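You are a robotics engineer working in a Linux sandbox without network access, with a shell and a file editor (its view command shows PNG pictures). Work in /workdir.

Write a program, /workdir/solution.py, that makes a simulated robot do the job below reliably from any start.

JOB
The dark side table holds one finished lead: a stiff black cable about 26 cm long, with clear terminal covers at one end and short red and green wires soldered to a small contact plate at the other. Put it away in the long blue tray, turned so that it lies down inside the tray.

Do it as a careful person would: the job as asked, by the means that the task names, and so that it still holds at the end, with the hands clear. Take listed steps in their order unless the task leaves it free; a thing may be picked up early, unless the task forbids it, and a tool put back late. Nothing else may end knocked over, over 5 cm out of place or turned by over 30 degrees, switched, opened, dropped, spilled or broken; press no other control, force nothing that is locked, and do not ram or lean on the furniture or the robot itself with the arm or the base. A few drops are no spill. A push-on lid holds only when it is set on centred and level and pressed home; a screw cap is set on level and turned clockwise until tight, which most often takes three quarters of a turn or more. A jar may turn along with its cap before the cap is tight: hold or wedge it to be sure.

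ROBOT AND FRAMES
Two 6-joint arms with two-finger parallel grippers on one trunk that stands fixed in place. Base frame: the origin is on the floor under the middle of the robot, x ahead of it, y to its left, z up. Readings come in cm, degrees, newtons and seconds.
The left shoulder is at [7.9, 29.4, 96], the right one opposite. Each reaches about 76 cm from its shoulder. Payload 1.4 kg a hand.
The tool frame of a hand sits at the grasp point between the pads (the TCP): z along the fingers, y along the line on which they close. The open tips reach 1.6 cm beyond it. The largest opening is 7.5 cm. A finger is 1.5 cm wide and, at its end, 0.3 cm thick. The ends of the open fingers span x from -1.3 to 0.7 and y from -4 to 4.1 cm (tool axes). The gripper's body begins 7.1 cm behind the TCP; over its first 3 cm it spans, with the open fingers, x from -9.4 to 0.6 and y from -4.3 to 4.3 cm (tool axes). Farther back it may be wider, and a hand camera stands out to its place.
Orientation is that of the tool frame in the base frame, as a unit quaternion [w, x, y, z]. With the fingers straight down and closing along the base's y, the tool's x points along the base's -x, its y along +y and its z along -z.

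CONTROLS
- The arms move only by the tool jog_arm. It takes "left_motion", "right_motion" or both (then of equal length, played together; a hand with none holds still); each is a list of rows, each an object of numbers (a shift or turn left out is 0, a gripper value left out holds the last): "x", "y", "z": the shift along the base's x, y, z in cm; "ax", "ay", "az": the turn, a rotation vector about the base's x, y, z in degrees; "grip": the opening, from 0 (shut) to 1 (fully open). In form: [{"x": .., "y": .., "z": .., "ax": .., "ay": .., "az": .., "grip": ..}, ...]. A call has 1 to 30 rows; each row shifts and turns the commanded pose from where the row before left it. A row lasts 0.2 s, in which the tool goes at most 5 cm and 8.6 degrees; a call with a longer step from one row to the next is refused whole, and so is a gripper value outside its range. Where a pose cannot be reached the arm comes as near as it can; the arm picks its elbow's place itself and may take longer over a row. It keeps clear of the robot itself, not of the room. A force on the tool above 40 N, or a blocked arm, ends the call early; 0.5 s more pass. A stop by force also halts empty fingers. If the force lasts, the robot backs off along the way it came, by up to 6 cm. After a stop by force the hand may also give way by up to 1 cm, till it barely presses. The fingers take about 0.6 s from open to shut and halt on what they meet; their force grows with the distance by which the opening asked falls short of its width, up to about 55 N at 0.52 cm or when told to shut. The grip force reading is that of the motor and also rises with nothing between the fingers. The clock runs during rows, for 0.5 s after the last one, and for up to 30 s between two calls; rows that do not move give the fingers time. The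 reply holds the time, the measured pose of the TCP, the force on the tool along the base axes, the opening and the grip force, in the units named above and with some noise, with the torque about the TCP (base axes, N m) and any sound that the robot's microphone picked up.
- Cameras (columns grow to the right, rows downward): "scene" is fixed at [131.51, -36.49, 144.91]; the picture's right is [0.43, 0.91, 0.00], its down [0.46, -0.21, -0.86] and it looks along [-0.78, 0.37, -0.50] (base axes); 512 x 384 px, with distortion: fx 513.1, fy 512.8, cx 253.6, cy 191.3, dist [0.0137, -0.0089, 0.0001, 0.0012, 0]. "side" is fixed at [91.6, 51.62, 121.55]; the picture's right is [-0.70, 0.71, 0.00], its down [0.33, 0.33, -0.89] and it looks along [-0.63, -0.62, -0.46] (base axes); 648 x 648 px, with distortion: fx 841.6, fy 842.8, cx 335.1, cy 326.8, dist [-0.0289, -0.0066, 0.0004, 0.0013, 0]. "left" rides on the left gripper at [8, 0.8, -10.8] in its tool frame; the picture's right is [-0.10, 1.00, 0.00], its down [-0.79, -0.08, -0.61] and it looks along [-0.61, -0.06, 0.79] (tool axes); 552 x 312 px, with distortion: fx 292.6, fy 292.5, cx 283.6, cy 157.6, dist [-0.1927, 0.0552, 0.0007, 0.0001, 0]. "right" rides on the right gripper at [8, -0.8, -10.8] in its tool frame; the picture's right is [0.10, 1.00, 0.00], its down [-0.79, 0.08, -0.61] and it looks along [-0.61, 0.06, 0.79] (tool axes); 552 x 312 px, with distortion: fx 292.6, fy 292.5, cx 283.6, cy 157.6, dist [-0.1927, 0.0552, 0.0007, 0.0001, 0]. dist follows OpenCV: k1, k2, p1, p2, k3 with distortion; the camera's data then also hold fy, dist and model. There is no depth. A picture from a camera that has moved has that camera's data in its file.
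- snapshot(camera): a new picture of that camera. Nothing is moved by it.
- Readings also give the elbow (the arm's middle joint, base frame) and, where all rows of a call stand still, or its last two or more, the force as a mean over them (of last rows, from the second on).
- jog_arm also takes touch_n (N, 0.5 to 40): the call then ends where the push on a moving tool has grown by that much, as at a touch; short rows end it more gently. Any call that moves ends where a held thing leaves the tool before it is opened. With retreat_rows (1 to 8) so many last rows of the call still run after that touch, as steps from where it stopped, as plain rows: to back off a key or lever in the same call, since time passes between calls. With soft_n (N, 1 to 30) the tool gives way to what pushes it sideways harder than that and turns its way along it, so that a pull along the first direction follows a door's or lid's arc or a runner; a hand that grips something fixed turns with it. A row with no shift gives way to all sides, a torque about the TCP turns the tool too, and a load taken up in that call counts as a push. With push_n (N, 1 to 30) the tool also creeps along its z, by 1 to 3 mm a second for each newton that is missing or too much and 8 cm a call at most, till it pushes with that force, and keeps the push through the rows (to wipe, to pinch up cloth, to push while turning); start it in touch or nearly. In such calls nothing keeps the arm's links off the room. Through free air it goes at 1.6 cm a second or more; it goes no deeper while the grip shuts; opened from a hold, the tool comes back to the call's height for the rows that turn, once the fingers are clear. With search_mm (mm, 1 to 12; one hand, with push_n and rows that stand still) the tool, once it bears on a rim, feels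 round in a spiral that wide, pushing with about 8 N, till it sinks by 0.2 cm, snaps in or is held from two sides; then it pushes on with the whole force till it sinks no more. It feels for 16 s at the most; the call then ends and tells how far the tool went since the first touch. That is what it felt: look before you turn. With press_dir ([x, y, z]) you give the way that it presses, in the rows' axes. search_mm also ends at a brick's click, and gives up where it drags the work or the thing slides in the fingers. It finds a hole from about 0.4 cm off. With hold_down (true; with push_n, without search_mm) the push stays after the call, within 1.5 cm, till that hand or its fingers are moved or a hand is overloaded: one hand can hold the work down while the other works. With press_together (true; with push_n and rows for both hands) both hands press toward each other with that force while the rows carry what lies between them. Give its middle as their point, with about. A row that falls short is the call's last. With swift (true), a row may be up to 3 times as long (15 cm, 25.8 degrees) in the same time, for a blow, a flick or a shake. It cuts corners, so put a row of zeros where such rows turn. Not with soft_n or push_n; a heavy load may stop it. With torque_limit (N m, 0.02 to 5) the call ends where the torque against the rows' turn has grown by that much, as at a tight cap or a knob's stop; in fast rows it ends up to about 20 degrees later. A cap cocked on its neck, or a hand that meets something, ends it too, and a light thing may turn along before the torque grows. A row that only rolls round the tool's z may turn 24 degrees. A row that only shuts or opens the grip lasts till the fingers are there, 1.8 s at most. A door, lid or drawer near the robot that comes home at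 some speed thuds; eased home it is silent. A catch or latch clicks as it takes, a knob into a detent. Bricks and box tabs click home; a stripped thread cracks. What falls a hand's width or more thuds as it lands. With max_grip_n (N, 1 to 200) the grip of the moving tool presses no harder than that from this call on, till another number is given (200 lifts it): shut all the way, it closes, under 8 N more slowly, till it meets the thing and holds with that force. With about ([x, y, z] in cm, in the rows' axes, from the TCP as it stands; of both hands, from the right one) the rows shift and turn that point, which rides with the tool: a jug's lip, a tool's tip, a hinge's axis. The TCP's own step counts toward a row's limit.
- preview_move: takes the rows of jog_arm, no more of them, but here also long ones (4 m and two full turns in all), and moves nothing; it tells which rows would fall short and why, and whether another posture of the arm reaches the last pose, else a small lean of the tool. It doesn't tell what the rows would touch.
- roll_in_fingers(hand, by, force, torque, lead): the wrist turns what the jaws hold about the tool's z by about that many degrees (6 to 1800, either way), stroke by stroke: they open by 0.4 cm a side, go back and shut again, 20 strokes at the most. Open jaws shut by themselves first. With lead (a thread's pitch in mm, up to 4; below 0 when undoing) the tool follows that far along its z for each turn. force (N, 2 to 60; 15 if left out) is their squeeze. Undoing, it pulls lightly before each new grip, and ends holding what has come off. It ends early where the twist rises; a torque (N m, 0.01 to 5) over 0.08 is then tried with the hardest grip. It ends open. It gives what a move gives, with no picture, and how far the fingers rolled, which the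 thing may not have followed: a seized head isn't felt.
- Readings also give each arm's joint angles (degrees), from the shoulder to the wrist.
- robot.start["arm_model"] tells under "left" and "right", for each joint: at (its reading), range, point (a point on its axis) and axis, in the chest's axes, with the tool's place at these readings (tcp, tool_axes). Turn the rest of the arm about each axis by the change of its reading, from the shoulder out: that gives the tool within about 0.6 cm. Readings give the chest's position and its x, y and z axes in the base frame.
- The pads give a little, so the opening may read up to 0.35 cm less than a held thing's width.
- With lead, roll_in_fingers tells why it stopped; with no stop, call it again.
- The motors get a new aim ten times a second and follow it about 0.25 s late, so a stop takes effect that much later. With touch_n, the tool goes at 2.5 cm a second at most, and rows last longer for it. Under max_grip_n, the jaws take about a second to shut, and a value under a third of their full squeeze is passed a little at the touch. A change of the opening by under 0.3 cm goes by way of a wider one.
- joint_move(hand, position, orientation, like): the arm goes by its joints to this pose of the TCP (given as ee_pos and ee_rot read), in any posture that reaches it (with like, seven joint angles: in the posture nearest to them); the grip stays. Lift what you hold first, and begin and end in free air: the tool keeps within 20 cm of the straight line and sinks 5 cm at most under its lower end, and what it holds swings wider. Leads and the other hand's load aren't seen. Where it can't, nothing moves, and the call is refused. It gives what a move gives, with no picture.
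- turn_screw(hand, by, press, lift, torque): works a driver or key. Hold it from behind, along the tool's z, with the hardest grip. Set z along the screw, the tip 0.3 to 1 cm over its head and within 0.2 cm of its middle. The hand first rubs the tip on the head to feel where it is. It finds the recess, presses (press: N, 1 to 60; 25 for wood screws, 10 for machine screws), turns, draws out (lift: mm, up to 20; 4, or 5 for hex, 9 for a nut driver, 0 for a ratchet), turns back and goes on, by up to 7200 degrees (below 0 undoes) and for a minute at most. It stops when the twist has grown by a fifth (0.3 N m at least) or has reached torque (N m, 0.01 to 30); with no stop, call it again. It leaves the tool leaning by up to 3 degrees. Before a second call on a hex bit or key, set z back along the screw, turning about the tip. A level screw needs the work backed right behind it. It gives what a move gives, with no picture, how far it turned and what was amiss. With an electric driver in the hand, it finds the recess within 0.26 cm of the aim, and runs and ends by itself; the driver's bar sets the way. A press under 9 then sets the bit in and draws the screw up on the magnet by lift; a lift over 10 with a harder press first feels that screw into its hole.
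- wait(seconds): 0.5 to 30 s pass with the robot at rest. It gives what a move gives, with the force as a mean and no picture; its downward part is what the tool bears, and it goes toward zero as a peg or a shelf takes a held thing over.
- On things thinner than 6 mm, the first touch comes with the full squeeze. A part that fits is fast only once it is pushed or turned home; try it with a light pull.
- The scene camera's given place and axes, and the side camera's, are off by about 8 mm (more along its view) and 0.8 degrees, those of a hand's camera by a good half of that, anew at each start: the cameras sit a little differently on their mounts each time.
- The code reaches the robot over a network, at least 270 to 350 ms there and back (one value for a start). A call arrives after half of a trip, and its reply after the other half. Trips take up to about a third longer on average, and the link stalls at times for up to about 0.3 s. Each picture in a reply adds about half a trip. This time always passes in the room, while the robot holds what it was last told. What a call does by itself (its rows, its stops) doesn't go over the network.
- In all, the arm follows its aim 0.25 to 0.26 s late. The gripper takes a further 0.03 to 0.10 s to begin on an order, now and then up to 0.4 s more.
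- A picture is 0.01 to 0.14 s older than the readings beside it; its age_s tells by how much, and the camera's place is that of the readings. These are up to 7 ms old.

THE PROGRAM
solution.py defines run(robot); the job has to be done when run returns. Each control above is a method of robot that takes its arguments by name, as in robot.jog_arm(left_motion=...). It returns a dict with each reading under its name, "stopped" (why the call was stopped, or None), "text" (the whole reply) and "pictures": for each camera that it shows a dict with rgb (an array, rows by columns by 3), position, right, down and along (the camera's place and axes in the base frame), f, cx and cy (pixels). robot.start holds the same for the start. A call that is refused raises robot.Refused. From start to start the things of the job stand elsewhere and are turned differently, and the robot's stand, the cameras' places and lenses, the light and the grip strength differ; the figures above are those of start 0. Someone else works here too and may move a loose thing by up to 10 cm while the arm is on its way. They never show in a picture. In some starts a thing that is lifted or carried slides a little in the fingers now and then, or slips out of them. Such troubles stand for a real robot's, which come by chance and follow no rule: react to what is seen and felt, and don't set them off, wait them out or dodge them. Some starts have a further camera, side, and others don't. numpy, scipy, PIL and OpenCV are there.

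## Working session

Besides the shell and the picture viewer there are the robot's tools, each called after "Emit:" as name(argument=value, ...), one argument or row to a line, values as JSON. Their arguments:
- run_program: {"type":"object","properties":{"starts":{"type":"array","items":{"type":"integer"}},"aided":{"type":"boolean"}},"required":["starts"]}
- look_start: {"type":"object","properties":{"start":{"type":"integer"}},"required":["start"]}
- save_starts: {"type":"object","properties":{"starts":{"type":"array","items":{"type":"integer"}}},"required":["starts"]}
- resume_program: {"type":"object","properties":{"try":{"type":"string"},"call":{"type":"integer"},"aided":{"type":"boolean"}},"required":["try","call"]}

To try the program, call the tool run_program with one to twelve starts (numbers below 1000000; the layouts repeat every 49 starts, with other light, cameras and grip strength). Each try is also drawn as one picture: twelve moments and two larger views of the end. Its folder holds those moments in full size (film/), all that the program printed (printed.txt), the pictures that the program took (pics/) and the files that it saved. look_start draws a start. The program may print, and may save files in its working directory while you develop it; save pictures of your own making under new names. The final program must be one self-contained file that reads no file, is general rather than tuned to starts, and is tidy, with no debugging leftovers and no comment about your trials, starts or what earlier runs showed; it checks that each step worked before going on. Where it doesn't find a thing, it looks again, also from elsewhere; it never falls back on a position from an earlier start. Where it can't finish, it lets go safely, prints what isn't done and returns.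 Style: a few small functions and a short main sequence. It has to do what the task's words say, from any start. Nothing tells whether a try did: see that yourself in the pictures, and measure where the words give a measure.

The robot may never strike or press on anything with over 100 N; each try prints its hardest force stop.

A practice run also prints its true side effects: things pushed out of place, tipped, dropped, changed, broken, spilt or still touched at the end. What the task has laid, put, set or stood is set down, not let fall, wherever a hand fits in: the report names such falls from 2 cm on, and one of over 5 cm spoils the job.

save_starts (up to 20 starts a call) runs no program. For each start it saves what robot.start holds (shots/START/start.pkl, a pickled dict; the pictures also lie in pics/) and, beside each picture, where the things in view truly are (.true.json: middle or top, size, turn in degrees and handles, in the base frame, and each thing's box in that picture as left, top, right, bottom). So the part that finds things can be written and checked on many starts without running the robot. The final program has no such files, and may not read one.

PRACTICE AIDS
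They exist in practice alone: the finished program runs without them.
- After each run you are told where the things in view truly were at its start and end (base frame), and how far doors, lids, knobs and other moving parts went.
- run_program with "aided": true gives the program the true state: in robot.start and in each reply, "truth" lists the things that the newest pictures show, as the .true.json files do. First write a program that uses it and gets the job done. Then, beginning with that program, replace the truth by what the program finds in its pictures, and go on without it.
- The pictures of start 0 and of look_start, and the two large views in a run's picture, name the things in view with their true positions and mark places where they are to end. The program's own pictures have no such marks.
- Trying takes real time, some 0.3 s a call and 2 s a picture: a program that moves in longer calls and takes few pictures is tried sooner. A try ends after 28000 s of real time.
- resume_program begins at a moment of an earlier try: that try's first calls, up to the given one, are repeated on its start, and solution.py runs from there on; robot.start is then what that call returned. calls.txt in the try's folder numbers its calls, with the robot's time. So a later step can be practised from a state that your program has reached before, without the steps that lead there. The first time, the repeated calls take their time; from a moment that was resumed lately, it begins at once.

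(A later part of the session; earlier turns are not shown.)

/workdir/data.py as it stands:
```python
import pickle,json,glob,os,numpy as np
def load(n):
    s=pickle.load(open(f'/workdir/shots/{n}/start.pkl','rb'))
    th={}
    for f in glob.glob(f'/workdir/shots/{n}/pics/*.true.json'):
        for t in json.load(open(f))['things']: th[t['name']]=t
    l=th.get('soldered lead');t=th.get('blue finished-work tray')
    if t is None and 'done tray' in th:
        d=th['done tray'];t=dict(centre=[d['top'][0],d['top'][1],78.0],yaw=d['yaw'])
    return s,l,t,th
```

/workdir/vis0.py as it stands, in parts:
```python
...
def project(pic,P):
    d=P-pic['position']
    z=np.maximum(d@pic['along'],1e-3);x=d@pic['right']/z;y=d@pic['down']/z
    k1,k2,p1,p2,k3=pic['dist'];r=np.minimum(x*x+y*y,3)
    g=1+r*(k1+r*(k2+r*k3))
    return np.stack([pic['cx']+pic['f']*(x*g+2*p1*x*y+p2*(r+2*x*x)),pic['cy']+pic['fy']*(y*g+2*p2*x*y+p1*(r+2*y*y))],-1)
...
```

View /workdir/m.png

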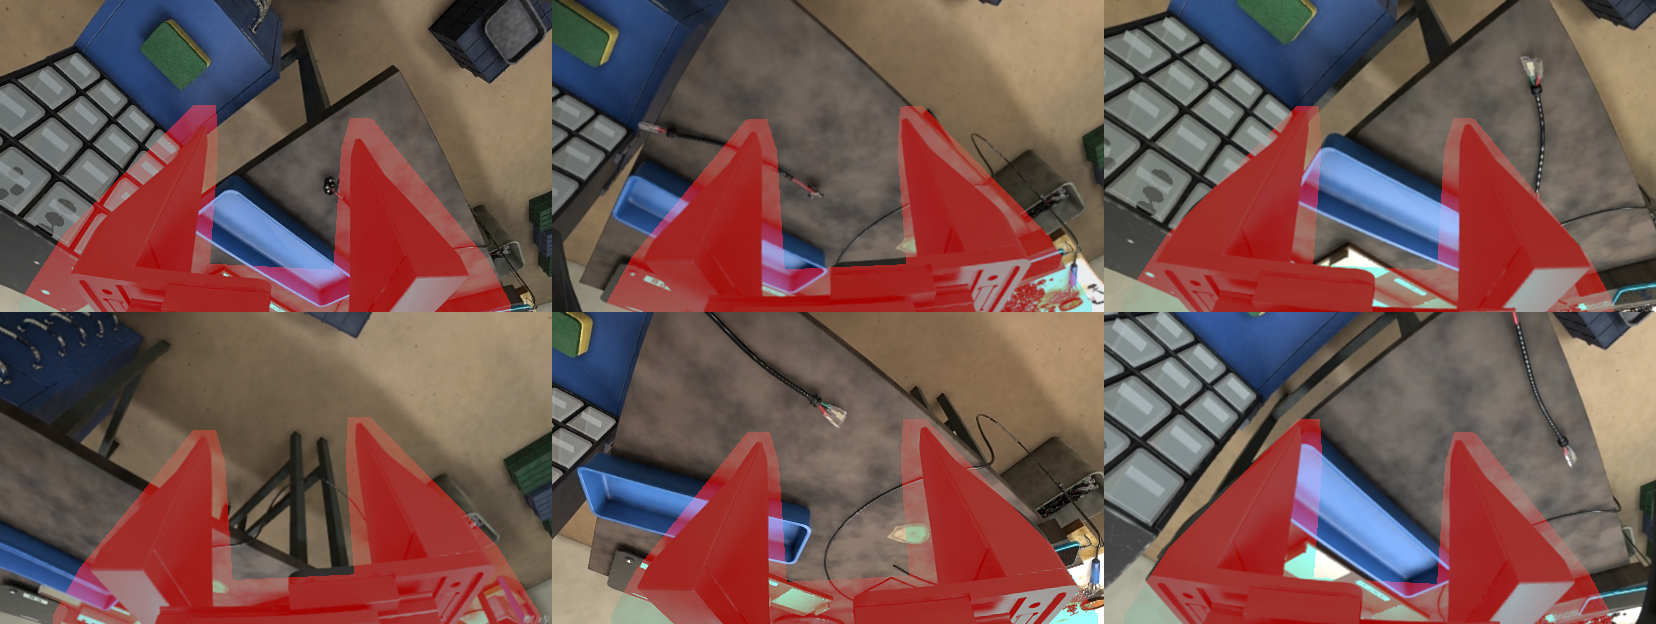

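```bash
cd /workdir; cat > src/a_vision.py <<'E'
"""Lay the finished lead down inside the long blue tray.

Lengths are in cm, angles in degrees. A thing's pose is [x, y, z, yaw, pitch, roll];
a hand's pose is [x, y, z, heading, lean, side], taken at the pinch between its fingertips.
"""
from itertools import product

import cv2
import numpy as np
from scipy.spatial.transform import Rotation

RNG = np.random.default_rng(0)

# The tray: its rim's outline, anticlockwise, with the outline's direction at each point.
TRAY_HALF, TRAY_HEIGHT, TRAY_FLOOR = np.array([17.1, 5.62]), 4.0, 0.4
RIM = np.array([(s * x, s * y, TRAY_HEIGHT) for s in (1, -1) for x, y in
                [*product(np.linspace(-15.3, 15.3, 20), [-TRAY_HALF[1]]),
                 *product([TRAY_HALF[0]], np.linspace(-3.8, 3.8, 10))]])
RIM_WAY = np.repeat([[1, 0, 0], [0, 1, 0], [-1, 0, 0], [0, -1, 0]], [20, 10, 20, 10], 0)

# The lead: its centre line about its middle, from the terminal covers to the contact plate.
LEAD_LINE = np.array([[-12.7, -1.45, 0.7], [-10.2, -1.0, 0.8], [-9, -0.93, 0.5], [-7, -0.56, 0.38],
                      [-5, -0.25, 0.22], [-3, -0.04, 0.1], [-1, 0.04, 0.02], [1, -0.05, 0],
                      [3, -0.23, 0.03], [5, -0.45, 0.15], [7.5, -0.67, 0.45], [8.2, -0.7, 0.7],
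                      [11, -0.92, 1.2], [12.7, -1.0, 1.1]])
LEAD_ROLLS = (0, -120)
CABLE_RADIUS = 0.3
CABLE_X = np.linspace(-9.3, 7.4, 22)
WIRE_X = np.array([-10.6, -10.0, 8.1, 8.7, 9.4, 10.1, 10.7])
END_X = np.array([11.4, 12.0])

# The robot: places on the hand are in tool axes.
HANDS = ("right", "left")
ARM_BASE = {"left": np.array([6.0, 30, 96]), "right": np.array([6.0, -30, 96])}
PARKED = {"left": np.array([28.0, 42, 100, 0, 0, 0]), "right": np.array([26.0, -24, 100, 0, 0, 0])}
UPPER_ARM, FOREARM, WRIST_LINK = 26.4, 25.22, 7.4
WRIST = np.array([-4.4, 0, -16.63])
PINCH = np.array([0.2, 0, 1.3])
FINGER = np.array([[0.7, 0, 1.6], [0.7, 0.3, 1.6], [-1.3, 0, 1.6], [-9.4, 0, -7.1], [0.6, 2.6, -6.2], [0.6, 2.6, -9]])
PALM = np.array([[0.6, y, z] for y in (-4.3, 4.3) for z in (-6.8, -9.5)])
FULL_OPENING = 7.5

# Where the table top is searched for, and how high above it the hand works.
WORK_AREA = np.array([55.0, -5, 76, 0, 0, 0])
CARRY_HEIGHT, HOVER_HEIGHT, LOOK_HEIGHT = 5.8, 4.0, 18.0
UP = np.array([0, 0, 1.0, 0, 0, 0])


# ------------------------------------------------------------------ geometry

def wrap(angle, span=360):
    return (angle + span / 2) % span - span / 2


def rotations(order, angles):
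    matrices = Rotation.from_euler(order, angles.reshape(-1, 3), degrees=True).as_matrix()
    return matrices.reshape(angles.shape + (3,))


def placed(points, pose):
    """A thing's points in the base frame, for one pose or many."""
    return points @ rotations("ZYX", pose[..., 3:]).swapaxes(-1, -2) + pose[..., None, :3]


def seen_from(pose, points):
    return (points - pose[:3]) @ rotations("ZYX", pose[3:])


def lead_points(x):
    return np.stack([np.interp(x, LEAD_LINE[:, 0], column) for column in LEAD_LINE.T], -1)


def tool_axes(pose):
    return rotations("ZXY", pose[..., [3, 5, 4]] * [1, 1, -1] + [0, 0, 180])


def beyond_rim(tray, points):
    """How far points lie outside the tray's rim, seen from above; below 0 within it."""
    over = np.abs(seen_from(tray, points)[..., :2]) - TRAY_HALF
    return np.linalg.norm(over.clip(0), axis=-1) + over.max(-1).clip(max=0)


# ------------------------------------------------------------------ pictures

def project(pic, points):
    """Pixel columns, rows and pixels per cm of points in the base frame."""
    axes = np.array([pic["right"], pic["down"], pic["along"]], np.float32)
    x, y, depth = np.moveaxis((points - pic["position"]).astype(np.float32) @ axes.T, -1, 0)
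    depth = np.maximum(depth, 0.1)
    x, y = x / depth, y / depth
    k1, k2, p1, p2, k3 = map(float, pic.get("dist", np.zeros(5)))
    r = np.minimum(x * x + y * y, 2.5)
    bend = 1 + r * (k1 + r * (k2 + r * k3))
    u = pic["cx"] + pic["f"] * (x * bend + 2 * p1 * x * y + p2 * (r + 2 * x * x))
    v = pic["cy"] + pic.get("fy", pic["f"]) * (y * bend + 2 * p2 * x * y + p1 * (r + 2 * y * y))
    return u, v, pic["f"] / depth


def rays(pic, pixels):
    lens = np.array([[pic["f"], 0, pic["cx"]], [0, pic.get("fy", pic["f"]), pic["cy"]], [0, 0, 1]])
    flat = cv2.undistortPoints(pixels[:, None].astype(float), lens, pic.get("dist"))[:, 0]
    return flat @ [pic["right"], pic["down"]] + pic["along"]


def turned(pic, turn, pivot):
    """The picture with its camera turned about a point."""
    axes = {key: turn.apply(pic[key]) for key in ("right", "down", "along")}
    return {**pic, **axes, "position": pivot + turn.apply(pic["position"] - pivot)}


def finger_mask(pic, pose, opening):
    """The pixels on and next to the fingers in their own camera's picture."""
    mask = np.zeros(pic["rgb"].shape[:2], np.uint8)
    finger = FINGER + [0, opening / 2, 0]
    for part in (finger, finger * [1, -1, 1], PALM):
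        u, v, _ = project(pic, pose[:3] + (part - PINCH) @ tool_axes(pose).T)
        cv2.fillConvexPoly(mask, cv2.convexHull(np.c_[u, v].astype(np.int32)), 1)
    return cv2.dilate(mask, np.ones((17, 17))) > 0


def colours(pic):
    return cv2.split(cv2.GaussianBlur(pic["rgb"].astype(np.float32), (0, 0), 0.65))


def across(pic, layer, poses, points, ways, offsets):
    """A layer's values at offsets (cm, px) across a line on a thing; NaN outside the picture."""
    both = project(pic, placed(np.r_[points, points + 0.3 * ways], poses))
    (u, u2), (v, v2), (scale, _) = (np.split(c, 2, -1) for c in both)
    length = np.hypot(u2 - u, v2 - v) + 1e-6
    du, dv = (v - v2) / length, (u2 - u) / length
    return [cv2.remap(layer, u + (cm * scale + px) * du, v + (cm * scale + px) * dv, cv2.INTER_LINEAR,
                      borderValue=np.nan) for cm, px in offsets]


def evolve(score, poses, jitter, rounds=25, keep=40, brood=300):
    """Improve a set of poses by differential evolution. Gives the best ones, best first."""
    values = score(poses)
    for n in range(rounds):
        best = np.argsort(-values)[:keep]
        a, b, c = poses[RNG.choice(best, (3, brood))]
        young = a + 0.6 * (b - c) + RNG.normal(size=a.shape) * jitter * 0.87 ** n
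        poses, values = np.r_[poses[best], young], np.r_[values[best], score(young)]
    return poses[np.argsort(-values)[:keep]]


def fit_tray(pic, guess, doubt):
    """Fit the tray's rim about a guess. Gives the pose and the share of the rim that shows."""
    red, _, blue = colours(pic)
    layer = np.minimum(blue, 3 * (blue - red)).clip(0)
    layer /= max(np.percentile(layer, 99.5), 100)
    layer[pic.get("fingers", False)] = np.nan

    def edge(poses, cm):
        inner, outer = across(pic, layer, poses, RIM, RIM_WAY, [(-cm, -1.2), (cm, 1.2)])
        return np.nan_to_num((inner - outer).clip(0, 0.6) - 0.3 * (outer > 0.7) - 0.3 * (inner < 0.2))

    def score(cm):
        return lambda poses: edge(poses, cm).mean(1) - 0.003 * (((poses - guess) / doubt) ** 2).sum(1)

    poses = guess + RNG.normal(size=(20000, 6)) * doubt * RNG.choice([0.3, 1], (20000, 1))
    jitter = np.minimum(np.divide(doubt, 2), [0.6, 0.6, 0.5, 2, 1.5, 1.5])
    poses = evolve(score(0.4), poses, jitter, rounds=8, keep=100, brood=800)
    pose = evolve(score(0.0), poses, jitter, rounds=30)[0]
    return pose, (edge(pose[None], 0.0) > 0.15).mean()


def lead_layers(pic):
    """How dark each pixel is, and how much it has of the wires' red or green."""
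    r, g, b = colours(pic)
    grey = (r + g + b) / 3
    colour = np.maximum(r - 2 * g + np.minimum(g, b), np.minimum(g - r, 2.5 * (g - b))).clip(0)
    return -np.log(grey + 10), colour / (cv2.GaussianBlur(grey, (0, 0), 4) + 30)


def ridge(pic, layer, poses, x, half_width=CABLE_RADIUS):
    """How far a layer stands out from both sides at places x along the lead."""
    points = lead_points(x)
    offsets = [(-half_width - 0.3, -1.5), (half_width + 0.3, 1.5)] + [(k * half_width, 0) for k in (-0.6, 0, 0.6)]
    left, right, *middle = across(pic, layer, poses, points, lead_points(x + 1) - points, offsets)
    return np.nan_to_num(np.max(middle, 0) - np.maximum(left, right))


def lead_evidence(pic, layers, poses):
    """How much shows at these poses of the black cable, of the coloured wires, and of covers and plate."""
    dark, colour = layers
    cable = np.tanh(ridge(pic, dark, poses, CABLE_X) / 0.35).clip(-0.2).mean(1)
    tint = np.tanh(ridge(pic, colour, poses, np.r_[CABLE_X[[0, -2, -1]], WIRE_X]) / 0.25).clip(0)
    ends = np.c_[ridge(pic, -dark, poses, -END_X, 1.1), ridge(pic, dark, poses, END_X, 1.3)]
    return cable, tint[:, 3:].mean(1) - 0.3 * tint[:, :3].mean(1), np.tanh(ends / 0.5).mean(1)


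def lead_seeds(pic, colour, z, roll):
    """Poses at height z that have one of their wire ends on a coloured spot of the picture."""
    spots = cv2.GaussianBlur(cv2.morphologyEx(colour, cv2.MORPH_TOPHAT, np.ones((15, 15))), (0, 0), 1)
    v, u = np.nonzero(spots == cv2.dilate(spots, np.ones((9, 9))))
    way = rays(pic, np.c_[u, v][np.argsort(-spots[v, u])])
    ends = pic["position"] + way * (z + 0.9 - pic["position"][2]) / np.minimum(way[:, 2:], -1e-3)
    ends = ends[np.linalg.norm(ends[:, :2] - WORK_AREA[:2], axis=1) < 45][:25]
    turns = np.array([[0, 0, 0, yaw, 0, roll] for yaw in np.arange(0, 360, 2.0)])
    offsets = placed(lead_points([-10.2, 9.4]), turns).swapaxes(0, 1)
    return np.reshape([np.c_[end - offset, turns[:, 3:]] for offset in offsets for end in ends], (-1, 6))


def fit_lead(pic, tray, guess=None):
    """The lead's pose in a picture, or None. With a guess it is sought only near that."""
    layers = lead_layers(pic)
    z = tray[2] + CABLE_RADIUS

    def score(poses):
        cable, wires, ends = lead_evidence(pic, layers, poses)
        odd = (poses[:, 2] - z) ** 2 + (poses[:, 4] / 2) ** 2
        odd += np.min([((poses[:, 5] - roll) / 25) ** 2 for roll in LEAD_ROLLS], 0)
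        if guess is not None:
            odd += (((poses - guess) / [4, 4, 4, 10, 10, 20]) ** 2).sum(1)
        return cable + 0.8 * wires + 0.3 * ends - 0.02 * odd

    if guess is None:
        groups = [lead_seeds(pic, layers[1], z, roll) for roll in LEAD_ROLLS]
    else:
        groups = [guess + RNG.normal(size=(5000, 6)) * [1.5, 1.5, 0.4, 4, 1, 5]]
    poses = np.array([evolve(score, seeds, [0.5, 0.5, 0.2, 2, 0.5, 8])[0] for seeds in groups if len(seeds)])
    if not len(poses):
        return None
    pose = poses[np.argmax(score(poses))]
    cable, wires, _ = lead_evidence(pic, layers, pose[None])
    note("lead fit", pose, cable, wires)  # DEV
    return pose if cable[0] > 0.5 and wires[0] > (0.4 if guess is None else 0.15) else None


E
cat > src/b_plan.py <<'E'
# ------------------------------------------------------------------ planning

# A grip is (place along the lead, which of its ends the hand faces, lean toward that end).
GRIPS = np.array(list(product(np.arange(-6, 6.0), (1, -1), (-10, -5, 0, 5, 10, 15, 20, 24, 28, 32))))
GRIP_COST = ((GRIPS[:, 0] / 3) ** 2 + (GRIPS[:, 2] / 15) ** 2 + (np.abs(GRIPS[:, 2] - 10).clip(14) - 14) ** 2 / 16)
SIDES = np.array([0, -5, 5, -10, 10, -15, 15, -20, 20])
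STOPOVER_COST = 6.0


def unwound(hand, heading):
    """The heading as the wrist reaches it without passing its stop."""
    ahead = -ARM_BASE[hand][1]
    return ahead + wrap(heading - ahead)


def reach_left(hand, poses):
    """How many cm of stretch the arm has to spare at these poses; below 0 also near a wrist joint's stop."""
    axes = tool_axes(poses)
    x, y, z = np.moveaxis(poses[..., :3] - ARM_BASE[hand] + axes @ (WRIST - PINCH), -1, 0)
    swing = np.arctan2(y, x)[..., None]
    outward = np.cos(swing) * axes[..., 0, :] + np.sin(swing) * axes[..., 1, :]
    sideways = np.cos(swing) * axes[..., 1, :] - np.sin(swing) * axes[..., 0, :]
    pitch = np.arctan2(outward[..., 2], -axes[..., 2, 2])
    out, up = np.hypot(x, y) - 2 - WRIST_LINK * np.sin(pitch), z + WRIST_LINK * np.cos(pitch)
    span = np.hypot(out, up)
    fold = np.arccos(((span ** 2 + FOREARM ** 2 - UPPER_ARM ** 2) / (2 * span * FOREARM)).clip(-1, 1))
    bend = 76.2 + np.degrees(np.arctan2(up, out) - fold - pitch)
    roll = np.degrees(np.arctan2(sideways[..., 0], sideways[..., 1]))
    return np.min([UPPER_ARM + FOREARM - span, (88 - np.abs(bend)) / 4, (118 - np.abs(roll)) / 8], 0)


def holds(hand, leads, tray, side_scale):
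    """The hand's pose and its cost for each of these lead poses and each grip."""
    x, facing, lean = GRIPS.T
    points = placed(lead_points(x), leads)
    way = placed(lead_points(x + facing), leads) - placed(lead_points(x - facing), leads)
    heading = unwound(hand, np.degrees(np.arctan2(way[..., 1], way[..., 0])))
    poses = np.concatenate([points, np.stack([heading, lean - facing * leads[:, 4:5], 0 * heading], -1)], -1)
    poses = poses[..., None, :] + np.outer(SIDES, [0, 0, 0, 0, 0, 1])
    spare = np.minimum(reach_left(hand, poses), reach_left(hand, poses + CARRY_HEIGHT * UP))
    cost = (SIDES / side_scale) ** 2 + (2 - spare).clip(0) ** 2 + np.where(spare < 0.4, np.inf, 0)
    cramped = (5 - np.abs(beyond_rim(tray, points) + 0.3)).clip(0) ** 2
    best = cost.argmin(-1)[..., None, None]
    return np.take_along_axis(poses, best, -2)[..., 0, :], cost.min(-1) + cramped


def tray_goals(lead, tray):
    """Poses of the lead on the tray's floor, and their costs."""
    bow = placed(lead_points([-12.0, 12.0]), lead * [0, 0, 0, 0, 0, 1])[:, 1].mean() / 2
    options = np.array(list(product((0, 180), np.arange(-2, 2.1, 0.5))))
    points = [(shift, bow if flip else -bow, TRAY_FLOOR + CABLE_RADIUS) for flip, shift in options]
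    turns = [(tray[3] + flip, 0, lead[5]) for flip, _ in options]
    return np.c_[placed(np.array(points), tray), turns], 1.5 * options[:, 1] ** 2


def stopovers(lead, tray):
    """Poses of the lead on the table between where it lies and where the tray stands, clear of the tray."""
    spots = [a + share * (b - a) for a in placed(lead_points([-5.0, 0, 5]), lead)[:, :2]
             for b in placed(np.array([[-7.0, 0, 0], [0, 0, 0]]), tray)[:, :2] for share in (0.15, 0.3, 0.45)]
    poses = np.array([[*spot, tray[2] + CABLE_RADIUS, tray[3] + turn, 0, lead[5]]
                      for spot in spots for turn in range(0, 360, 20)])
    return poses[beyond_rim(tray, placed(LEAD_LINE, poses)).min(1) > 3]


def best_put(hand, lead, tray, goals, goal_cost):
    """For each grip, the hand's pose at the best of these goals, and its cost."""
    poses, cost = holds(hand, goals, tray, 12)
    cost += goal_cost[:, None]
    return poses[cost.argmin(0), np.arange(len(GRIPS))], cost.min(0)


def plan(lead, tray, in_use=None):
    """The cheapest way to bring the lead to the tray, if need be by way of a stopover on the table.

    Gives (hand, grip, pose to pick at, pose at the stopover or None), or None if it is out of reach.
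    """
    to_tray = {hand: best_put(hand, lead, tray, *tray_goals(lead, tray)) for hand in HANDS}
    picks = {hand: [part[0] for part in holds(hand, lead[None], tray, 7)] for hand in HANDS}

    def cheapest(puts):
        totals = {hand: GRIP_COST + picks[hand][1] + puts[hand][1] + 1.5 * (hand != in_use)
                  + ((puts[hand][0] - picks[hand][0])[:, 3] / 90) ** 2 for hand in HANDS}
        hand = min(HANDS, key=lambda h: totals[h].min())
        grip = totals[hand].argmin()
        return totals[hand][grip], hand, grip, picks[hand][0][grip], puts[hand][0][grip]

    cost, hand, grip, pick, _ = cheapest(to_tray)
    note("plan direct", cost, hand, GRIPS[grip], pick, _)  # DEV
    stops = stopovers(lead, tray)
    if cost > 2 * STOPOVER_COST and len(stops):
        onward = np.min([GRIP_COST + holds(h, stops, tray, 7)[1] + to_tray[h][1] for h in HANDS], (0, 2))
        detour, *steps = cheapest({h: best_put(h, lead, tray, stops, onward + STOPOVER_COST) for h in HANDS})
        note("plan detour", detour, steps[0], GRIPS[steps[1]], *steps[2:])  # DEV
        if detour < cost:
            return steps
    return (hand, grip, pick, None) if np.isfinite(cost) else None


E
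cat > t4.py <<'E'
import time
log=[]
def note(*a): log.append(a)
exec(open('src/a_vision.py').read()+open('src/b_plan.py').read())
from data import *
np.set_printoptions(precision=1,suppress=True,linewidth=170)
rng=np.random.default_rng(1);bad=0;tot=0;det=0
for n in range(49):
    s,l,t,th=load(n)
    L=np.array([*l['centre'][:2],76.3,l['yaw']+5,0,0]);T=np.array([*t['centre'][:2],76,t['yaw'],0,0.])
    L[:3]+=placed(np.array([[0,1.2,0]]),L*[0,0,0,1,1,1])[0]
    log.clear();t0=time.time();p=plan(L,T)
    e=log[-1] if p and p[3] is not None else log[0]
    if log[0][1]>7:print(n,e[0],round(log[0][1],1),round(e[1],1),*e[2:],round(time.time()-t0,1), p is None)
    for k in range(4):
        a=rng.uniform(0,6.3);d=np.r_[rng.uniform(5,10)*np.array([np.cos(a),np.sin(a)]),0,0,0,0]
        L2,T2=(L+d,T) if k<3 else (L,T+d)
        if beyond_rim(T2,placed(LEAD_LINE,L2)).min()<1:continue
        p=plan(L2,T2);tot+=1;det+=bool(p and p[3] is not None)
        if p is None:print('   none',n,k,L2[:4],T2[:4]);bad+=1
print(bad,det,tot)
E
python3 t4.py
```

```text
3 plan detour inf 12.8 left [ 0. -1. 10.] [ 53.2  13.8  76.3 -52.6  10.    0. ] [  52.8    4.1   76.3 -120.6   10.    10. ] 9.0 False
5 plan detour 18.5 15.9 left [-2.  1. 15.] [ 55.3  12.5  76.4 -13.7  15.    0. ] [52.6  8.6 76.4 41.3 15.   0. ] 4.7 False
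16 plan detour inf 18.5 left [0. 1. 5.] [ 51.4  17.8  76.3 -35.6   5.    0. ] [49.9 17.  76.3 42.4  5.   0. ] 7.8 False
26 plan direct 8.0 8.0 right [ 2. -1. 24.] [47.2  8.6 76.3 93.9 24.  -5. ] [ 49.3 -17.7  76.7 -54.1  24.    0. ] 0.6 False
38 plan direct 7.1 7.1 right [ 4. -1. 24.] [43.  -3.7 76.4 70.7 24.   0. ] [ 59.6  -8.6  76.8  38.7  24.  -10. ] 0.6 False
43 plan detour 13.6 13.5 left [0. 1. 0.] [ 51.2  13.9  76.3 -76.6   0.    0. ] [  52.    10.    76.3 -122.6    0.     0. ] 9.2 False
45 plan detour inf 15.9 left [ 1. -1. 10.] [ 53.2  15.6  76.3 -38.9  10.    0. ] [ 55.    7.   76.3  41.1  10.  -10. ] 5.8 False
0 10 163
```

```bash
cd /workdir; cat > src/c_act.py <<'E'
# ------------------------------------------------------------------ moving and looking

class Rig:
    """The robot, its latest readings, and what the pictures have told so far."""

    def __init__(self, robot):
        self.robot, self.reading = robot, robot.start
        self.fixed_cameras = [name for name in ("scene", "side") if name in robot.start["pictures"]]
        self.pressed = dict.fromkeys(HANDS, 0.0)
        self.tilt = dict.fromkeys(HANDS, Rotation.identity())
        self.offset = {}
        self.scene_tray = self.tray = None

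    def pose(self, hand):
        w, x, y, z = self.reading[hand + "_ee_rot"]
        turn = Rotation.from_quat([x, y, z, w])
        heading, side, tip = (turn * Rotation.from_euler("y", np.pi)).as_euler("ZXY", degrees=True)
        return np.r_[self.reading[hand + "_ee_pos"] + turn.apply(PINCH), unwound(hand, heading), -tip, side]

    def opening(self, hand):
        return self.reading[hand + "_opening"]

    def holding(self, hand):
        return 0.2 < self.opening(hand) < 1.6

    def jog(self, hand, rows):
        """Play the rows; False if they were cut short."""
        for first in range(0, len(rows), 30):
            self.reading = self.robot.jog_arm(**{hand + "_motion": rows[first:first + 30]})
            if self.reading["stopped"]:
                return False
        return True

    def picture(self, camera):
        return self.robot.snapshot(camera=camera)["pictures"][camera]


def move(rig, hand, goal, speed=3.0, within=None, opening=None):
    """Go to a pose in a straight line, at so many cm a row; with a tolerance, trim what is left."""
    for _ in range(3):
        start = rig.pose(hand) - rig.pressed[hand] * UP
        rig.pressed[hand] = 0.0
        count = 1 + int(1.6 * max(np.linalg.norm((goal - start)[:3]) / speed, np.linalg.norm((goal - start)[3:]) / 7))
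        path = start + np.outer(1 - np.cos(np.linspace(0, np.pi, count + 1)), goal - start) / 2
        axes = tool_axes(path)
        turns = Rotation.from_matrix(axes[1:] @ axes[:-1].swapaxes(1, 2)).as_rotvec(degrees=True)
        steps = np.c_[np.diff(path[:, :3] - axes @ PINCH, axis=0), turns]
        rows = [dict(zip(("x", "y", "z", "ax", "ay", "az"), step.tolist())) for step in steps]
        if opening is not None:
            rows[0]["grip"] = opening / FULL_OPENING
        done = rig.jog(hand, rows)
        note("move", hand, goal, "err", rig.pose(hand) - goal, rig.reading["stopped"])  # DEV
        if not done or within is None or np.linalg.norm((rig.pose(hand) - goal)[:3]) < within:
            break
    return done


def set_opening(rig, hand, opening):
    rig.jog(hand, [{"grip": opening / FULL_OPENING}])


def touch_down(rig, hand, lowest):
    """Sink in small steps till the hand no longer follows. False if it gets to the lowest height instead."""
    start, lag = rig.pose(hand)[2], 0.0
    for sunk in np.arange(0.8, start - lowest + 1.5, 0.8):
        before = rig.pose(hand)[2]
        done = rig.jog(hand, [{"z": -0.4}, {"z": -0.4}])
        now = rig.pose(hand)[2]
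        lag = sunk - (start - now)
        note("sink", now, lag, rig.reading[hand + "_force"])  # DEV
        if not done or (lag > 1.0 and before - now < 0.15):
            rig.pressed[hand] = (lag - 0.4) * done
            return True
    return False


def track_tray(rig):
    """Find the tray in the scene camera's picture; False if too little of it shows. Also gives the picture."""
    pic = rig.picture("scene")
    if rig.scene_tray is None:
        tray, share = fit_tray(pic, WORK_AREA, [14, 14, 1.2, 60, 0.8, 0.8])
    else:
        tray, share = fit_tray(pic, rig.scene_tray, [6, 6, 0.05, 12, 0.05, 0.05])
    note("scene tray", tray, share)  # DEV
    if share > 0.35:
        rig.scene_tray = tray
    return pic


def look(rig, hand):
    """A picture from a hand, levelled by the tray's rim. Brings rig.tray up to date, as this hand meets it."""
    track_tray(rig)
    pose, pic = rig.pose(hand), rig.picture(hand)
    pic = turned({**pic, "fingers": finger_mask(pic, pose, rig.opening(hand))}, rig.tilt[hand], pose[:3])
    scene = rig.scene_tray * [1, 1, 0, 1, 0, 0] + WORK_AREA * UP
    doubt = np.array([1, 1, 0.7, 1.5, 1.5, 1.5]) * (1 if hand in rig.offset else 2)
    rig.tray = scene + rig.offset.get(hand, 0)
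    tray, share = fit_tray(pic, rig.tray, doubt)
    note("hand tray", tray, share)  # DEV
    if share > 0.25:
        level = Rotation.align_vectors([[0, 0, 1]], [rotations("ZYX", tray[3:])[:, 2]])[0]
        pic, rig.tilt[hand] = turned(pic, level, pose[:3]), level * rig.tilt[hand]
        rig.tray = np.r_[pose[:3] + level.apply(tray[:3] - pose[:3]), tray[3], 0, 0]
        rig.offset[hand] = rig.tray - scene
    note("look", hand, rig.tray, rig.tilt[hand].as_rotvec(degrees=True))  # DEV
    return pic


def viewpoint(hand, target, heading, back):
    """A pose from which the hand's camera overlooks the target, facing as near that heading as it can."""
    turn, lean, side, extra = np.array(list(product(range(-90, 91, 15), range(0, 51, 5), SIDES[:5], (0, 4, 8)))).T
    heading = unwound(hand, heading + turn)
    back = back + 0.25 * lean + extra
    poses = np.c_[target[0] - back * np.cos(np.radians(heading)), target[1] - back * np.sin(np.radians(heading)),
                  np.full(len(back), target[2] + LOOK_HEIGHT), heading, lean, side]
    cost = (turn / 20) ** 2 + (lean / 15) ** 2 + (side / 7) ** 2 + (extra / 4) ** 2
    cost += 100 * (1 - reach_left(hand, poses)).clip(0) + 10 * (22 - poses[:, 0]).clip(0)
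    return poses[cost.argmin()]


def rise(rig, hand):
    """Take a low hand up, clear of the tray and the lead."""
    pose = rig.pose(hand)
    height = WORK_AREA[2] + 11 - pose[2]
    if height > 1:
        home = ARM_BASE[hand][:2] - pose[:2]
        move(rig, hand, pose + height * np.r_[0.15 * home / np.linalg.norm(home), 1, 0, 0, 0], speed=2)


def park(rig, hand):
    if np.linalg.norm((rig.pose(hand) - PARKED[hand])[:3]) > 3:
        rise(rig, hand)
        move(rig, hand, PARKED[hand])


def overlook(rig, hand, target, heading, back=12):
    """Bring this hand over the target, with the other one out of its way, and look."""
    park(rig, HANDS[hand == HANDS[0]])
    rise(rig, hand)
    move(rig, hand, viewpoint(hand, target, heading, back), opening=FULL_OPENING)
    return look(rig, hand)


# ------------------------------------------------------------------ the job

def survey(rig):
    """Roughly where the lead is, by the fixed cameras."""
    pics = [track_tray(rig)] + [rig.picture(name) for name in rig.fixed_cameras[1:]]
    if rig.tray is None:
        rig.tray = rig.scene_tray * [1, 1, 0, 1, 0, 0] + WORK_AREA * UP
    for pic in pics:
        lead = fit_lead(pic, rig.tray)
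        if lead is not None:
            return lead
    return None


def lies_in_tray(lead, tray):
    return beyond_rim(tray, placed(LEAD_LINE, lead)).max() < -0.3


def pick_up(rig, hand, lead, grip, pose):
    """Pinch the cable and lift it. Gives the lead's pose and the pinch's height on the table, or None."""
    room = abs(beyond_rim(rig.tray, pose[:3]) + 0.3)
    move(rig, hand, pose + HOVER_HEIGHT * UP, opening=np.clip(2 * room - 5, 2.6, 4.5))
    lead = fit_lead(look(rig, hand), rig.tray, lead)
    if lead is None:
        return None
    poses, cost = holds(hand, lead[None], rig.tray, 7)
    shift = poses[0, grip] - pose
    note("hover shift", shift)  # DEV
    if np.linalg.norm(shift[:2]) > 3:
        return None
    pose = pose + shift * [1, 1, 0, 1, 0, 0]
    pose[2] = rig.tray[2] + CABLE_RADIUS
    move(rig, hand, pose + 1.8 * UP, speed=1.2, within=0.5)
    if not touch_down(rig, hand, pose[2] - 2.5):
        return None
    floor = rig.pose(hand)[2]
    note("touch", floor - pose[2], rig.pose(hand))  # DEV
    set_opening(rig, hand, 0)
    note("shut", rig.opening(hand), rig.pose(hand))  # DEV
    if rig.holding(hand):
        move(rig, hand, np.r_[pose[:2], floor + CARRY_HEIGHT, pose[3:]], speed=1.2)
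    return (lead, floor - rig.tray[2]) if rig.holding(hand) else None


def set_down(rig, hand, pose):
    move(rig, hand, pose + 1.5 * UP, speed=1.0)
    touch_down(rig, hand, pose[2] - 2)
    note("touch", rig.pose(hand) - pose, rig.opening(hand))  # DEV
    check(rig, hand)  # DEV
    set_opening(rig, hand, 2.6)


def carry_to_tray(rig, hand, lead, grip, floor):
    def target():
        pose = best_put(hand, lead * [1, 1, 1, 1, 0, 1], rig.tray, *tray_goals(lead, rig.tray))[0][grip]
        pose[2] = rig.tray[2] + floor + TRAY_FLOOR
        return pose

    above = (CARRY_HEIGHT - TRAY_FLOOR) * UP
    for _ in range(4):
        move(rig, hand, target() + above, speed=2)
        if not rig.holding(hand):
            return None
        look(rig, hand)
        if np.linalg.norm((target() - rig.pose(hand))[:2]) < 1.5:
            break
    return target()


def put_away(rig):
    hand = None
    lead = survey(rig)
    for _ in range(8):
        if lead is None:
            lead = survey(rig)
            if lead is None:
                return "the lead was not found"
        steps = plan(lead, rig.tray, hand)
        if steps is None:
            return "the lead or the tray is out of reach"
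        hand, grip, pose, stopover = steps
        lead = fit_lead(overlook(rig, hand, lead, pose[3]), rig.tray)
        if lead is None:
            continue
        if lies_in_tray(lead, rig.tray):
            return None
        steps = plan(lead, rig.tray, hand)
        if steps is None or steps[0] != hand or abs(steps[2][3] - pose[3]) > 90:
            continue
        hand, grip, pose, stopover = steps
        held = pick_up(rig, hand, lead, grip, pose)
        lead = None
        if held is None:
            set_opening(rig, hand, 2.6)
            rise(rig, hand)
            continue
        if stopover is not None:
            stopover[2] = rig.tray[2] + held[1]
            move(rig, hand, stopover + CARRY_HEIGHT * UP, speed=2)
            set_down(rig, hand, stopover)
            park(rig, hand)
            continue
        pose = carry_to_tray(rig, hand, held[0], grip, held[1])
        if pose is not None:
            set_down(rig, hand, pose)
        heading = unwound(hand, rig.tray[3] + 180 * (abs(wrap(rig.tray[3] + ARM_BASE[hand][1])) > 90))
        lead = fit_lead(overlook(rig, hand, rig.tray, heading, back=14), rig.tray)
        if lead is not None and lies_in_tray(lead, rig.tray):
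            return None
    return "the lead does not lie in the tray"


def run(robot):
    rig = Rig(robot)
    trouble = put_away(rig)
    for hand in HANDS:
        park(rig, hand)
    print(f"Not done: {trouble}." if trouble else "The lead lies in the tray.")
E
cat > src/z_dev.py <<'E'


import pickle as _pk, time as _tm
np.set_printoptions(precision=1, suppress=True, linewidth=200)
_LOG = []; _OUT = []
def note(*a):
    _OUT.append(" ".join(f"{x:.2f}" if isinstance(x, (float, np.floating)) else (np.array2string(x, precision=2) if isinstance(x, np.ndarray) and x.size == 1 else str(x)) for x in a))
    _LOG.append(("note", a))
def check(rig, hand):
    if "truth" in rig.robot.start: rig.picture("scene")
class _Rec:
    def __init__(s, r):
        s.r = r; s.Refused = r.Refused; s.start = dict(r.start); s.prev = None; s.n = 0
        if globals().get("_NOSIDE"): s.start["pictures"] = {k: v for k, v in r.start["pictures"].items() if k != "side"}
    def __getattr__(s, name):
        def f(**k):
            r = getattr(s.r, name)(**k); s.n += 1
            _LOG.append((name, k, r))
            if r.get("stopped"): note("STOPPED", s.n, r["stopped"])
            for line in r["text"].splitlines():
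                if "sound" in line or "heard" in line: note("SOUND", s.n, line)
            if name == "snapshot" and "truth" in r:
                th = {t["name"]: t for t in r["truth"]}
                now = [(t["centre"], t["yaw"], t["tilt"]) if t else None for t in (th.get("soldered lead"), th.get("blue finished-work tray"))]
                if now != s.prev and now[0]: note("   TRUTH", s.n, *now); s.prev = now
            return r
        return f
_run = run
def run(robot):
    try:
        _run(_Rec(robot))
    finally:
        open("notes.txt", "w").write("\n".join(_OUT) + "\n")
        _pk.dump(_LOG, open("log.pkl", "wb"))
E
cat > build.py <<'E'
import sys
s=''.join(open('src/'+f).read() for f in('a_vision.py','b_plan.py','c_act.py'))
if sys.argv[1]=='final':
    s=''.join(l for l in s.splitlines(True) if '# DEV' not in l)
else:
    s+=open('src/z_dev.py').read()
    for extra in sys.argv[2:]: s+='\n'+(open(extra).read() if extra.endswith('.py') else extra)+'\n'
open('solution.py','w').write(s);compile(s,'solution.py','exec');print(len(s.splitlines()),'lines')
E
python3 build.py dev
```

```text
622 lines
```

Emit:
run_program(
  starts=[1,3],
  aided=true,
)

```text
start 1: the program ran to its end; ended at 64 s after 31 calls; force stops 0; side effects: none; picture: runs/005_start1/film.png
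truly, at the start (base frame, cm): soldered lead middle [41.5, -7.5, 77.2], turned 52.0 degrees; done tray top [55.5, -12.4, 76.4], turned -135.0 degrees; spare notched contact plate middle [38.4, -41.0, 85.7], turned -135.0 degrees; top left small parts cabinet drawer middle [46.1, -39.5, 87.0], slid to 0.0 (shut 0.0, open 12.5); top second small parts cabinet drawer middle [41.5, -44.0, 87.0], slid to 0.0 (shut 0.0, open 12.5); spare notched contact plate middle [41.3, -43.8, 85.7], turned -110.0 degrees; second left small parts cabinet drawer middle [46.1, -39.5, 79.7], slid to 0.0 (shut 0.0, open 12.5); blue finished-work tray middle [55.5, -12.4, 78.0], turned -135.0 degrees; second second small parts cabinet drawer middle [41.5, -44.0, 79.7], slid to 0.0 (shut 0.0, open 12.5); top third small parts cabinet drawer middle [37.0, -48.6, 87.0], slid to 0.0 (shut 0.0, open 12.5); third left small parts cabinet drawer middle [46.1, -39.5, 72.4], slid to 0.0 (shut 0.0, open 12.5); second third small parts cabinet drawer middle [37.0, -48.6, 79.7], slid to 0.0 (shut 0.0, open 12.5); third second small parts cabinet drawer middle [41.5, -44.0, 72.4], slid to 0.0 (shut 0.0, open 12.5); top right small parts cabinet drawer middle [32.4, -53.2, 87.0], slid to 0.0 (shut 0.0, open 12.5); sponge middle [24.7, -31.8, 63.6]; second right small parts cabinet drawer middle [32.4, -53.2, 79.7], slid to 0.0 (shut 0.0, open 12.5)
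truly, at the end (base frame, cm): soldered lead middle [54.6, -13.7, 77.6], turned 46.0 degrees; done tray top [55.2, -11.8, 76.4], turned -135.0 degrees; spare notched contact plate middle [38.4, -41.0, 85.7], turned -135.0 degrees; rubber grommet middle [33.5, -45.9, 85.5], turned -135.0 degrees; top second small parts cabinet drawer middle [41.5, -44.0, 87.0], slid to 0.0 (shut 0.0, open 12.5); top left small parts cabinet drawer middle [46.1, -39.5, 87.0], slid to 0.0 (shut 0.0, open 12.5); rubber grommet middle [36.3, -47.1, 85.5], turned -135.0 degrees; top third small parts cabinet drawer middle [37.0, -48.6, 87.0], slid to 0.0 (shut 0.0, open 12.5); top right small parts cabinet drawer middle [32.4, -53.2, 87.0], slid to 0.0 (shut 0.0, open 12.5); second second small parts cabinet drawer middle [41.5, -44.0, 79.7], slid to 0.0 (shut 0.0, open 12.5); second left small parts cabinet drawer middle [46.1, -39.5, 79.7], slid to 0.0 (shut 0.0, open 12.5); second third small parts cabinet drawer middle [37.0, -48.6, 79.7], slid to 0.0 (shut 0.0, open 12.5); second right small parts cabinet drawer middle [32.4, -53.2, 79.7], slid to 0.0 (shut 0.0, open 12.5); third second small parts cabinet drawer middle [41.5, -44.0, 72.4], slid to 0.0 (shut 0.0, open 12.5); third left small parts cabinet drawer middle [46.1, -39.5, 72.4], slid to 0.0 (shut 0.0, open 12.5); sponge middle [24.7, -31.8, 63.6]
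truly, parts that move: top left small parts cabinet drawer slides from 0 (shut) to 125 (open) mm: 0 at the start, 0 to 0 on the way, 0 at the end; top second small parts cabinet drawer slides from 0 (shut) to 125 (open) mm: 0 at the start, 0 to 0 on the way, 0 at the end; second left small parts cabinet drawer slides from 0 (shut) to 125 (open) mm: 0 at the start, 0 to 0 on the way, 0 at the end; second second small parts cabinet drawer slides from 0 (shut) to 125 (open) mm: 0 at the start, 0 to 0 on the way, 0 at the end; top third small parts cabinet drawer slides from 0 (shut) to 125 (open) mm: 0 at the start, 0 to 0 on the way, 0 at the end; third left small parts cabinet drawer slides from 0 (shut) to 125 (open) mm: 0 at the start, 0 to 0 on the way, 0 at the end; second third small parts cabinet drawer slides from 0 (shut) to 125 (open) mm: 0 at the start, 0 to 0 on the way, 0 at the end; third second small parts cabinet drawer slides from 0 (shut) to 125 (open) mm: 0 at the start, 0 to 0 on the way, 0 at the end
The lead lies in the tray.

start 3: the program ran to its end; ended at 137 s after 61 calls; force stops 0; side effects: none; picture: runs/005_start3/film.png
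truly, at the start (base frame, cm): soldered lead middle [54.1, 14.6, 77.2], turned 125.0 degrees; done tray top [61.0, -8.2, 76.4], turned 42.0 degrees; spare notched contact plate middle [45.5, -33.9, 85.7], turned -135.0 degrees; rubber grommet middle [40.5, -38.9, 85.5], turned -135.0 degrees; top left small parts cabinet drawer middle [53.2, -32.4, 87.0], slid to 0.0 (shut 0.0, open 12.5); top second small parts cabinet drawer middle [48.6, -37.0, 87.0], slid to 0.0 (shut 0.0, open 12.5); spare notched contact plate middle [48.3, -36.7, 85.7], turned -110.0 degrees; rubber grommet middle [43.4, -40.0, 85.5], turned -135.0 degrees; top third small parts cabinet drawer middle [44.0, -41.5, 87.0], slid to 0.0 (shut 0.0, open 12.5); second left small parts cabinet drawer middle [53.2, -32.4, 79.7], slid to 0.0 (shut 0.0, open 12.5); blue finished-work tray middle [61.0, -8.2, 78.0], turned 42.0 degrees; second second small parts cabinet drawer middle [48.6, -37.0, 79.7], slid to 0.0 (shut 0.0, open 12.5); rubber grommet middle [44.5, -42.8, 85.5], turned -135.0 degrees; sponge middle [31.8, -24.7, 63.6]; spare notched contact plate middle [51.2, -39.5, 85.7], turned -85.0 degrees; top right small parts cabinet drawer middle [39.5, -46.1, 87.0], slid to 0.0 (shut 0.0, open 12.5)
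truly, at the end (base frame, cm): soldered lead middle [60.7, -7.4, 77.6], turned -147.0 degrees; done tray top [61.2, -7.8, 76.4], turned 41.0 degrees; rubber grommet middle [40.5, -38.9, 85.5], turned -135.0 degrees; spare notched contact plate middle [45.5, -33.9, 85.7], turned -135.0 degrees; rubber grommet middle [43.4, -40.0, 85.5], turned -135.0 degrees; top third small parts cabinet drawer middle [44.0, -41.5, 87.0], slid to 0.0 (shut 0.0, open 12.5); top right small parts cabinet drawer middle [39.5, -46.1, 87.0], slid to 0.0 (shut 0.0, open 12.5); top second small parts cabinet drawer middle [48.6, -37.0, 87.0], slid to 0.0 (shut 0.0, open 12.5); top left small parts cabinet drawer middle [53.2, -32.4, 87.0], slid to 0.0 (shut 0.0, open 12.5); second third small parts cabinet drawer middle [44.0, -41.5, 79.7], slid to 0.0 (shut 0.0, open 12.5); second right small parts cabinet drawer middle [39.5, -46.1, 79.7], slid to 0.0 (shut 0.0, open 12.5); second second small parts cabinet drawer middle [48.6, -37.0, 79.7], slid to 0.0 (shut 0.0, open 12.5); second left small parts cabinet drawer middle [53.2, -32.4, 79.7], slid to 0.0 (shut 0.0, open 12.5); sponge middle [31.8, -24.7, 63.6]; third third small parts cabinet drawer middle [44.0, -41.5, 72.4], slid to 0.0 (shut 0.0, open 12.5); third right small parts cabinet drawer middle [39.5, -46.1, 72.4], slid to 0.0 (shut 0.0, open 12.5)
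truly, parts that move: top left small parts cabinet drawer slides from 0 (shut) to 125 (open) mm: 0 at the start, 0 to 0 on the way, 0 at the end; top second small parts cabinet drawer slides from 0 (shut) to 125 (open) mm: 0 at the start, 0 to 0 on the way, 0 at the end; top third small parts cabinet drawer slides from 0 (shut) to 125 (open) mm: 0 at the start, 0 to 0 on the way, 0 at the end; second left small parts cabinet drawer slides from 0 (shut) to 125 (open) mm: 0 at the start, 0 to 0 on the way, 0 at the end; second second small parts cabinet drawer slides from 0 (shut) to 125 (open) mm: 0 at the start, 0 to 0 on the way, 0 at the end; top right small parts cabinet drawer slides from 0 (shut) to 125 (open) mm: 0 at the start, 0 to 0 on the way, 0 at the end; second third small parts cabinet drawer slides from 0 (shut) to 125 (open) mm: 0 at the start, 0 to 0 on the way, 0 at the end; second right small parts cabinet drawer slides from 0 (shut) to 125 (open) mm: 0 at the start, 0 to 0 on the way, 0 at the end
The lead lies in the tray.
```

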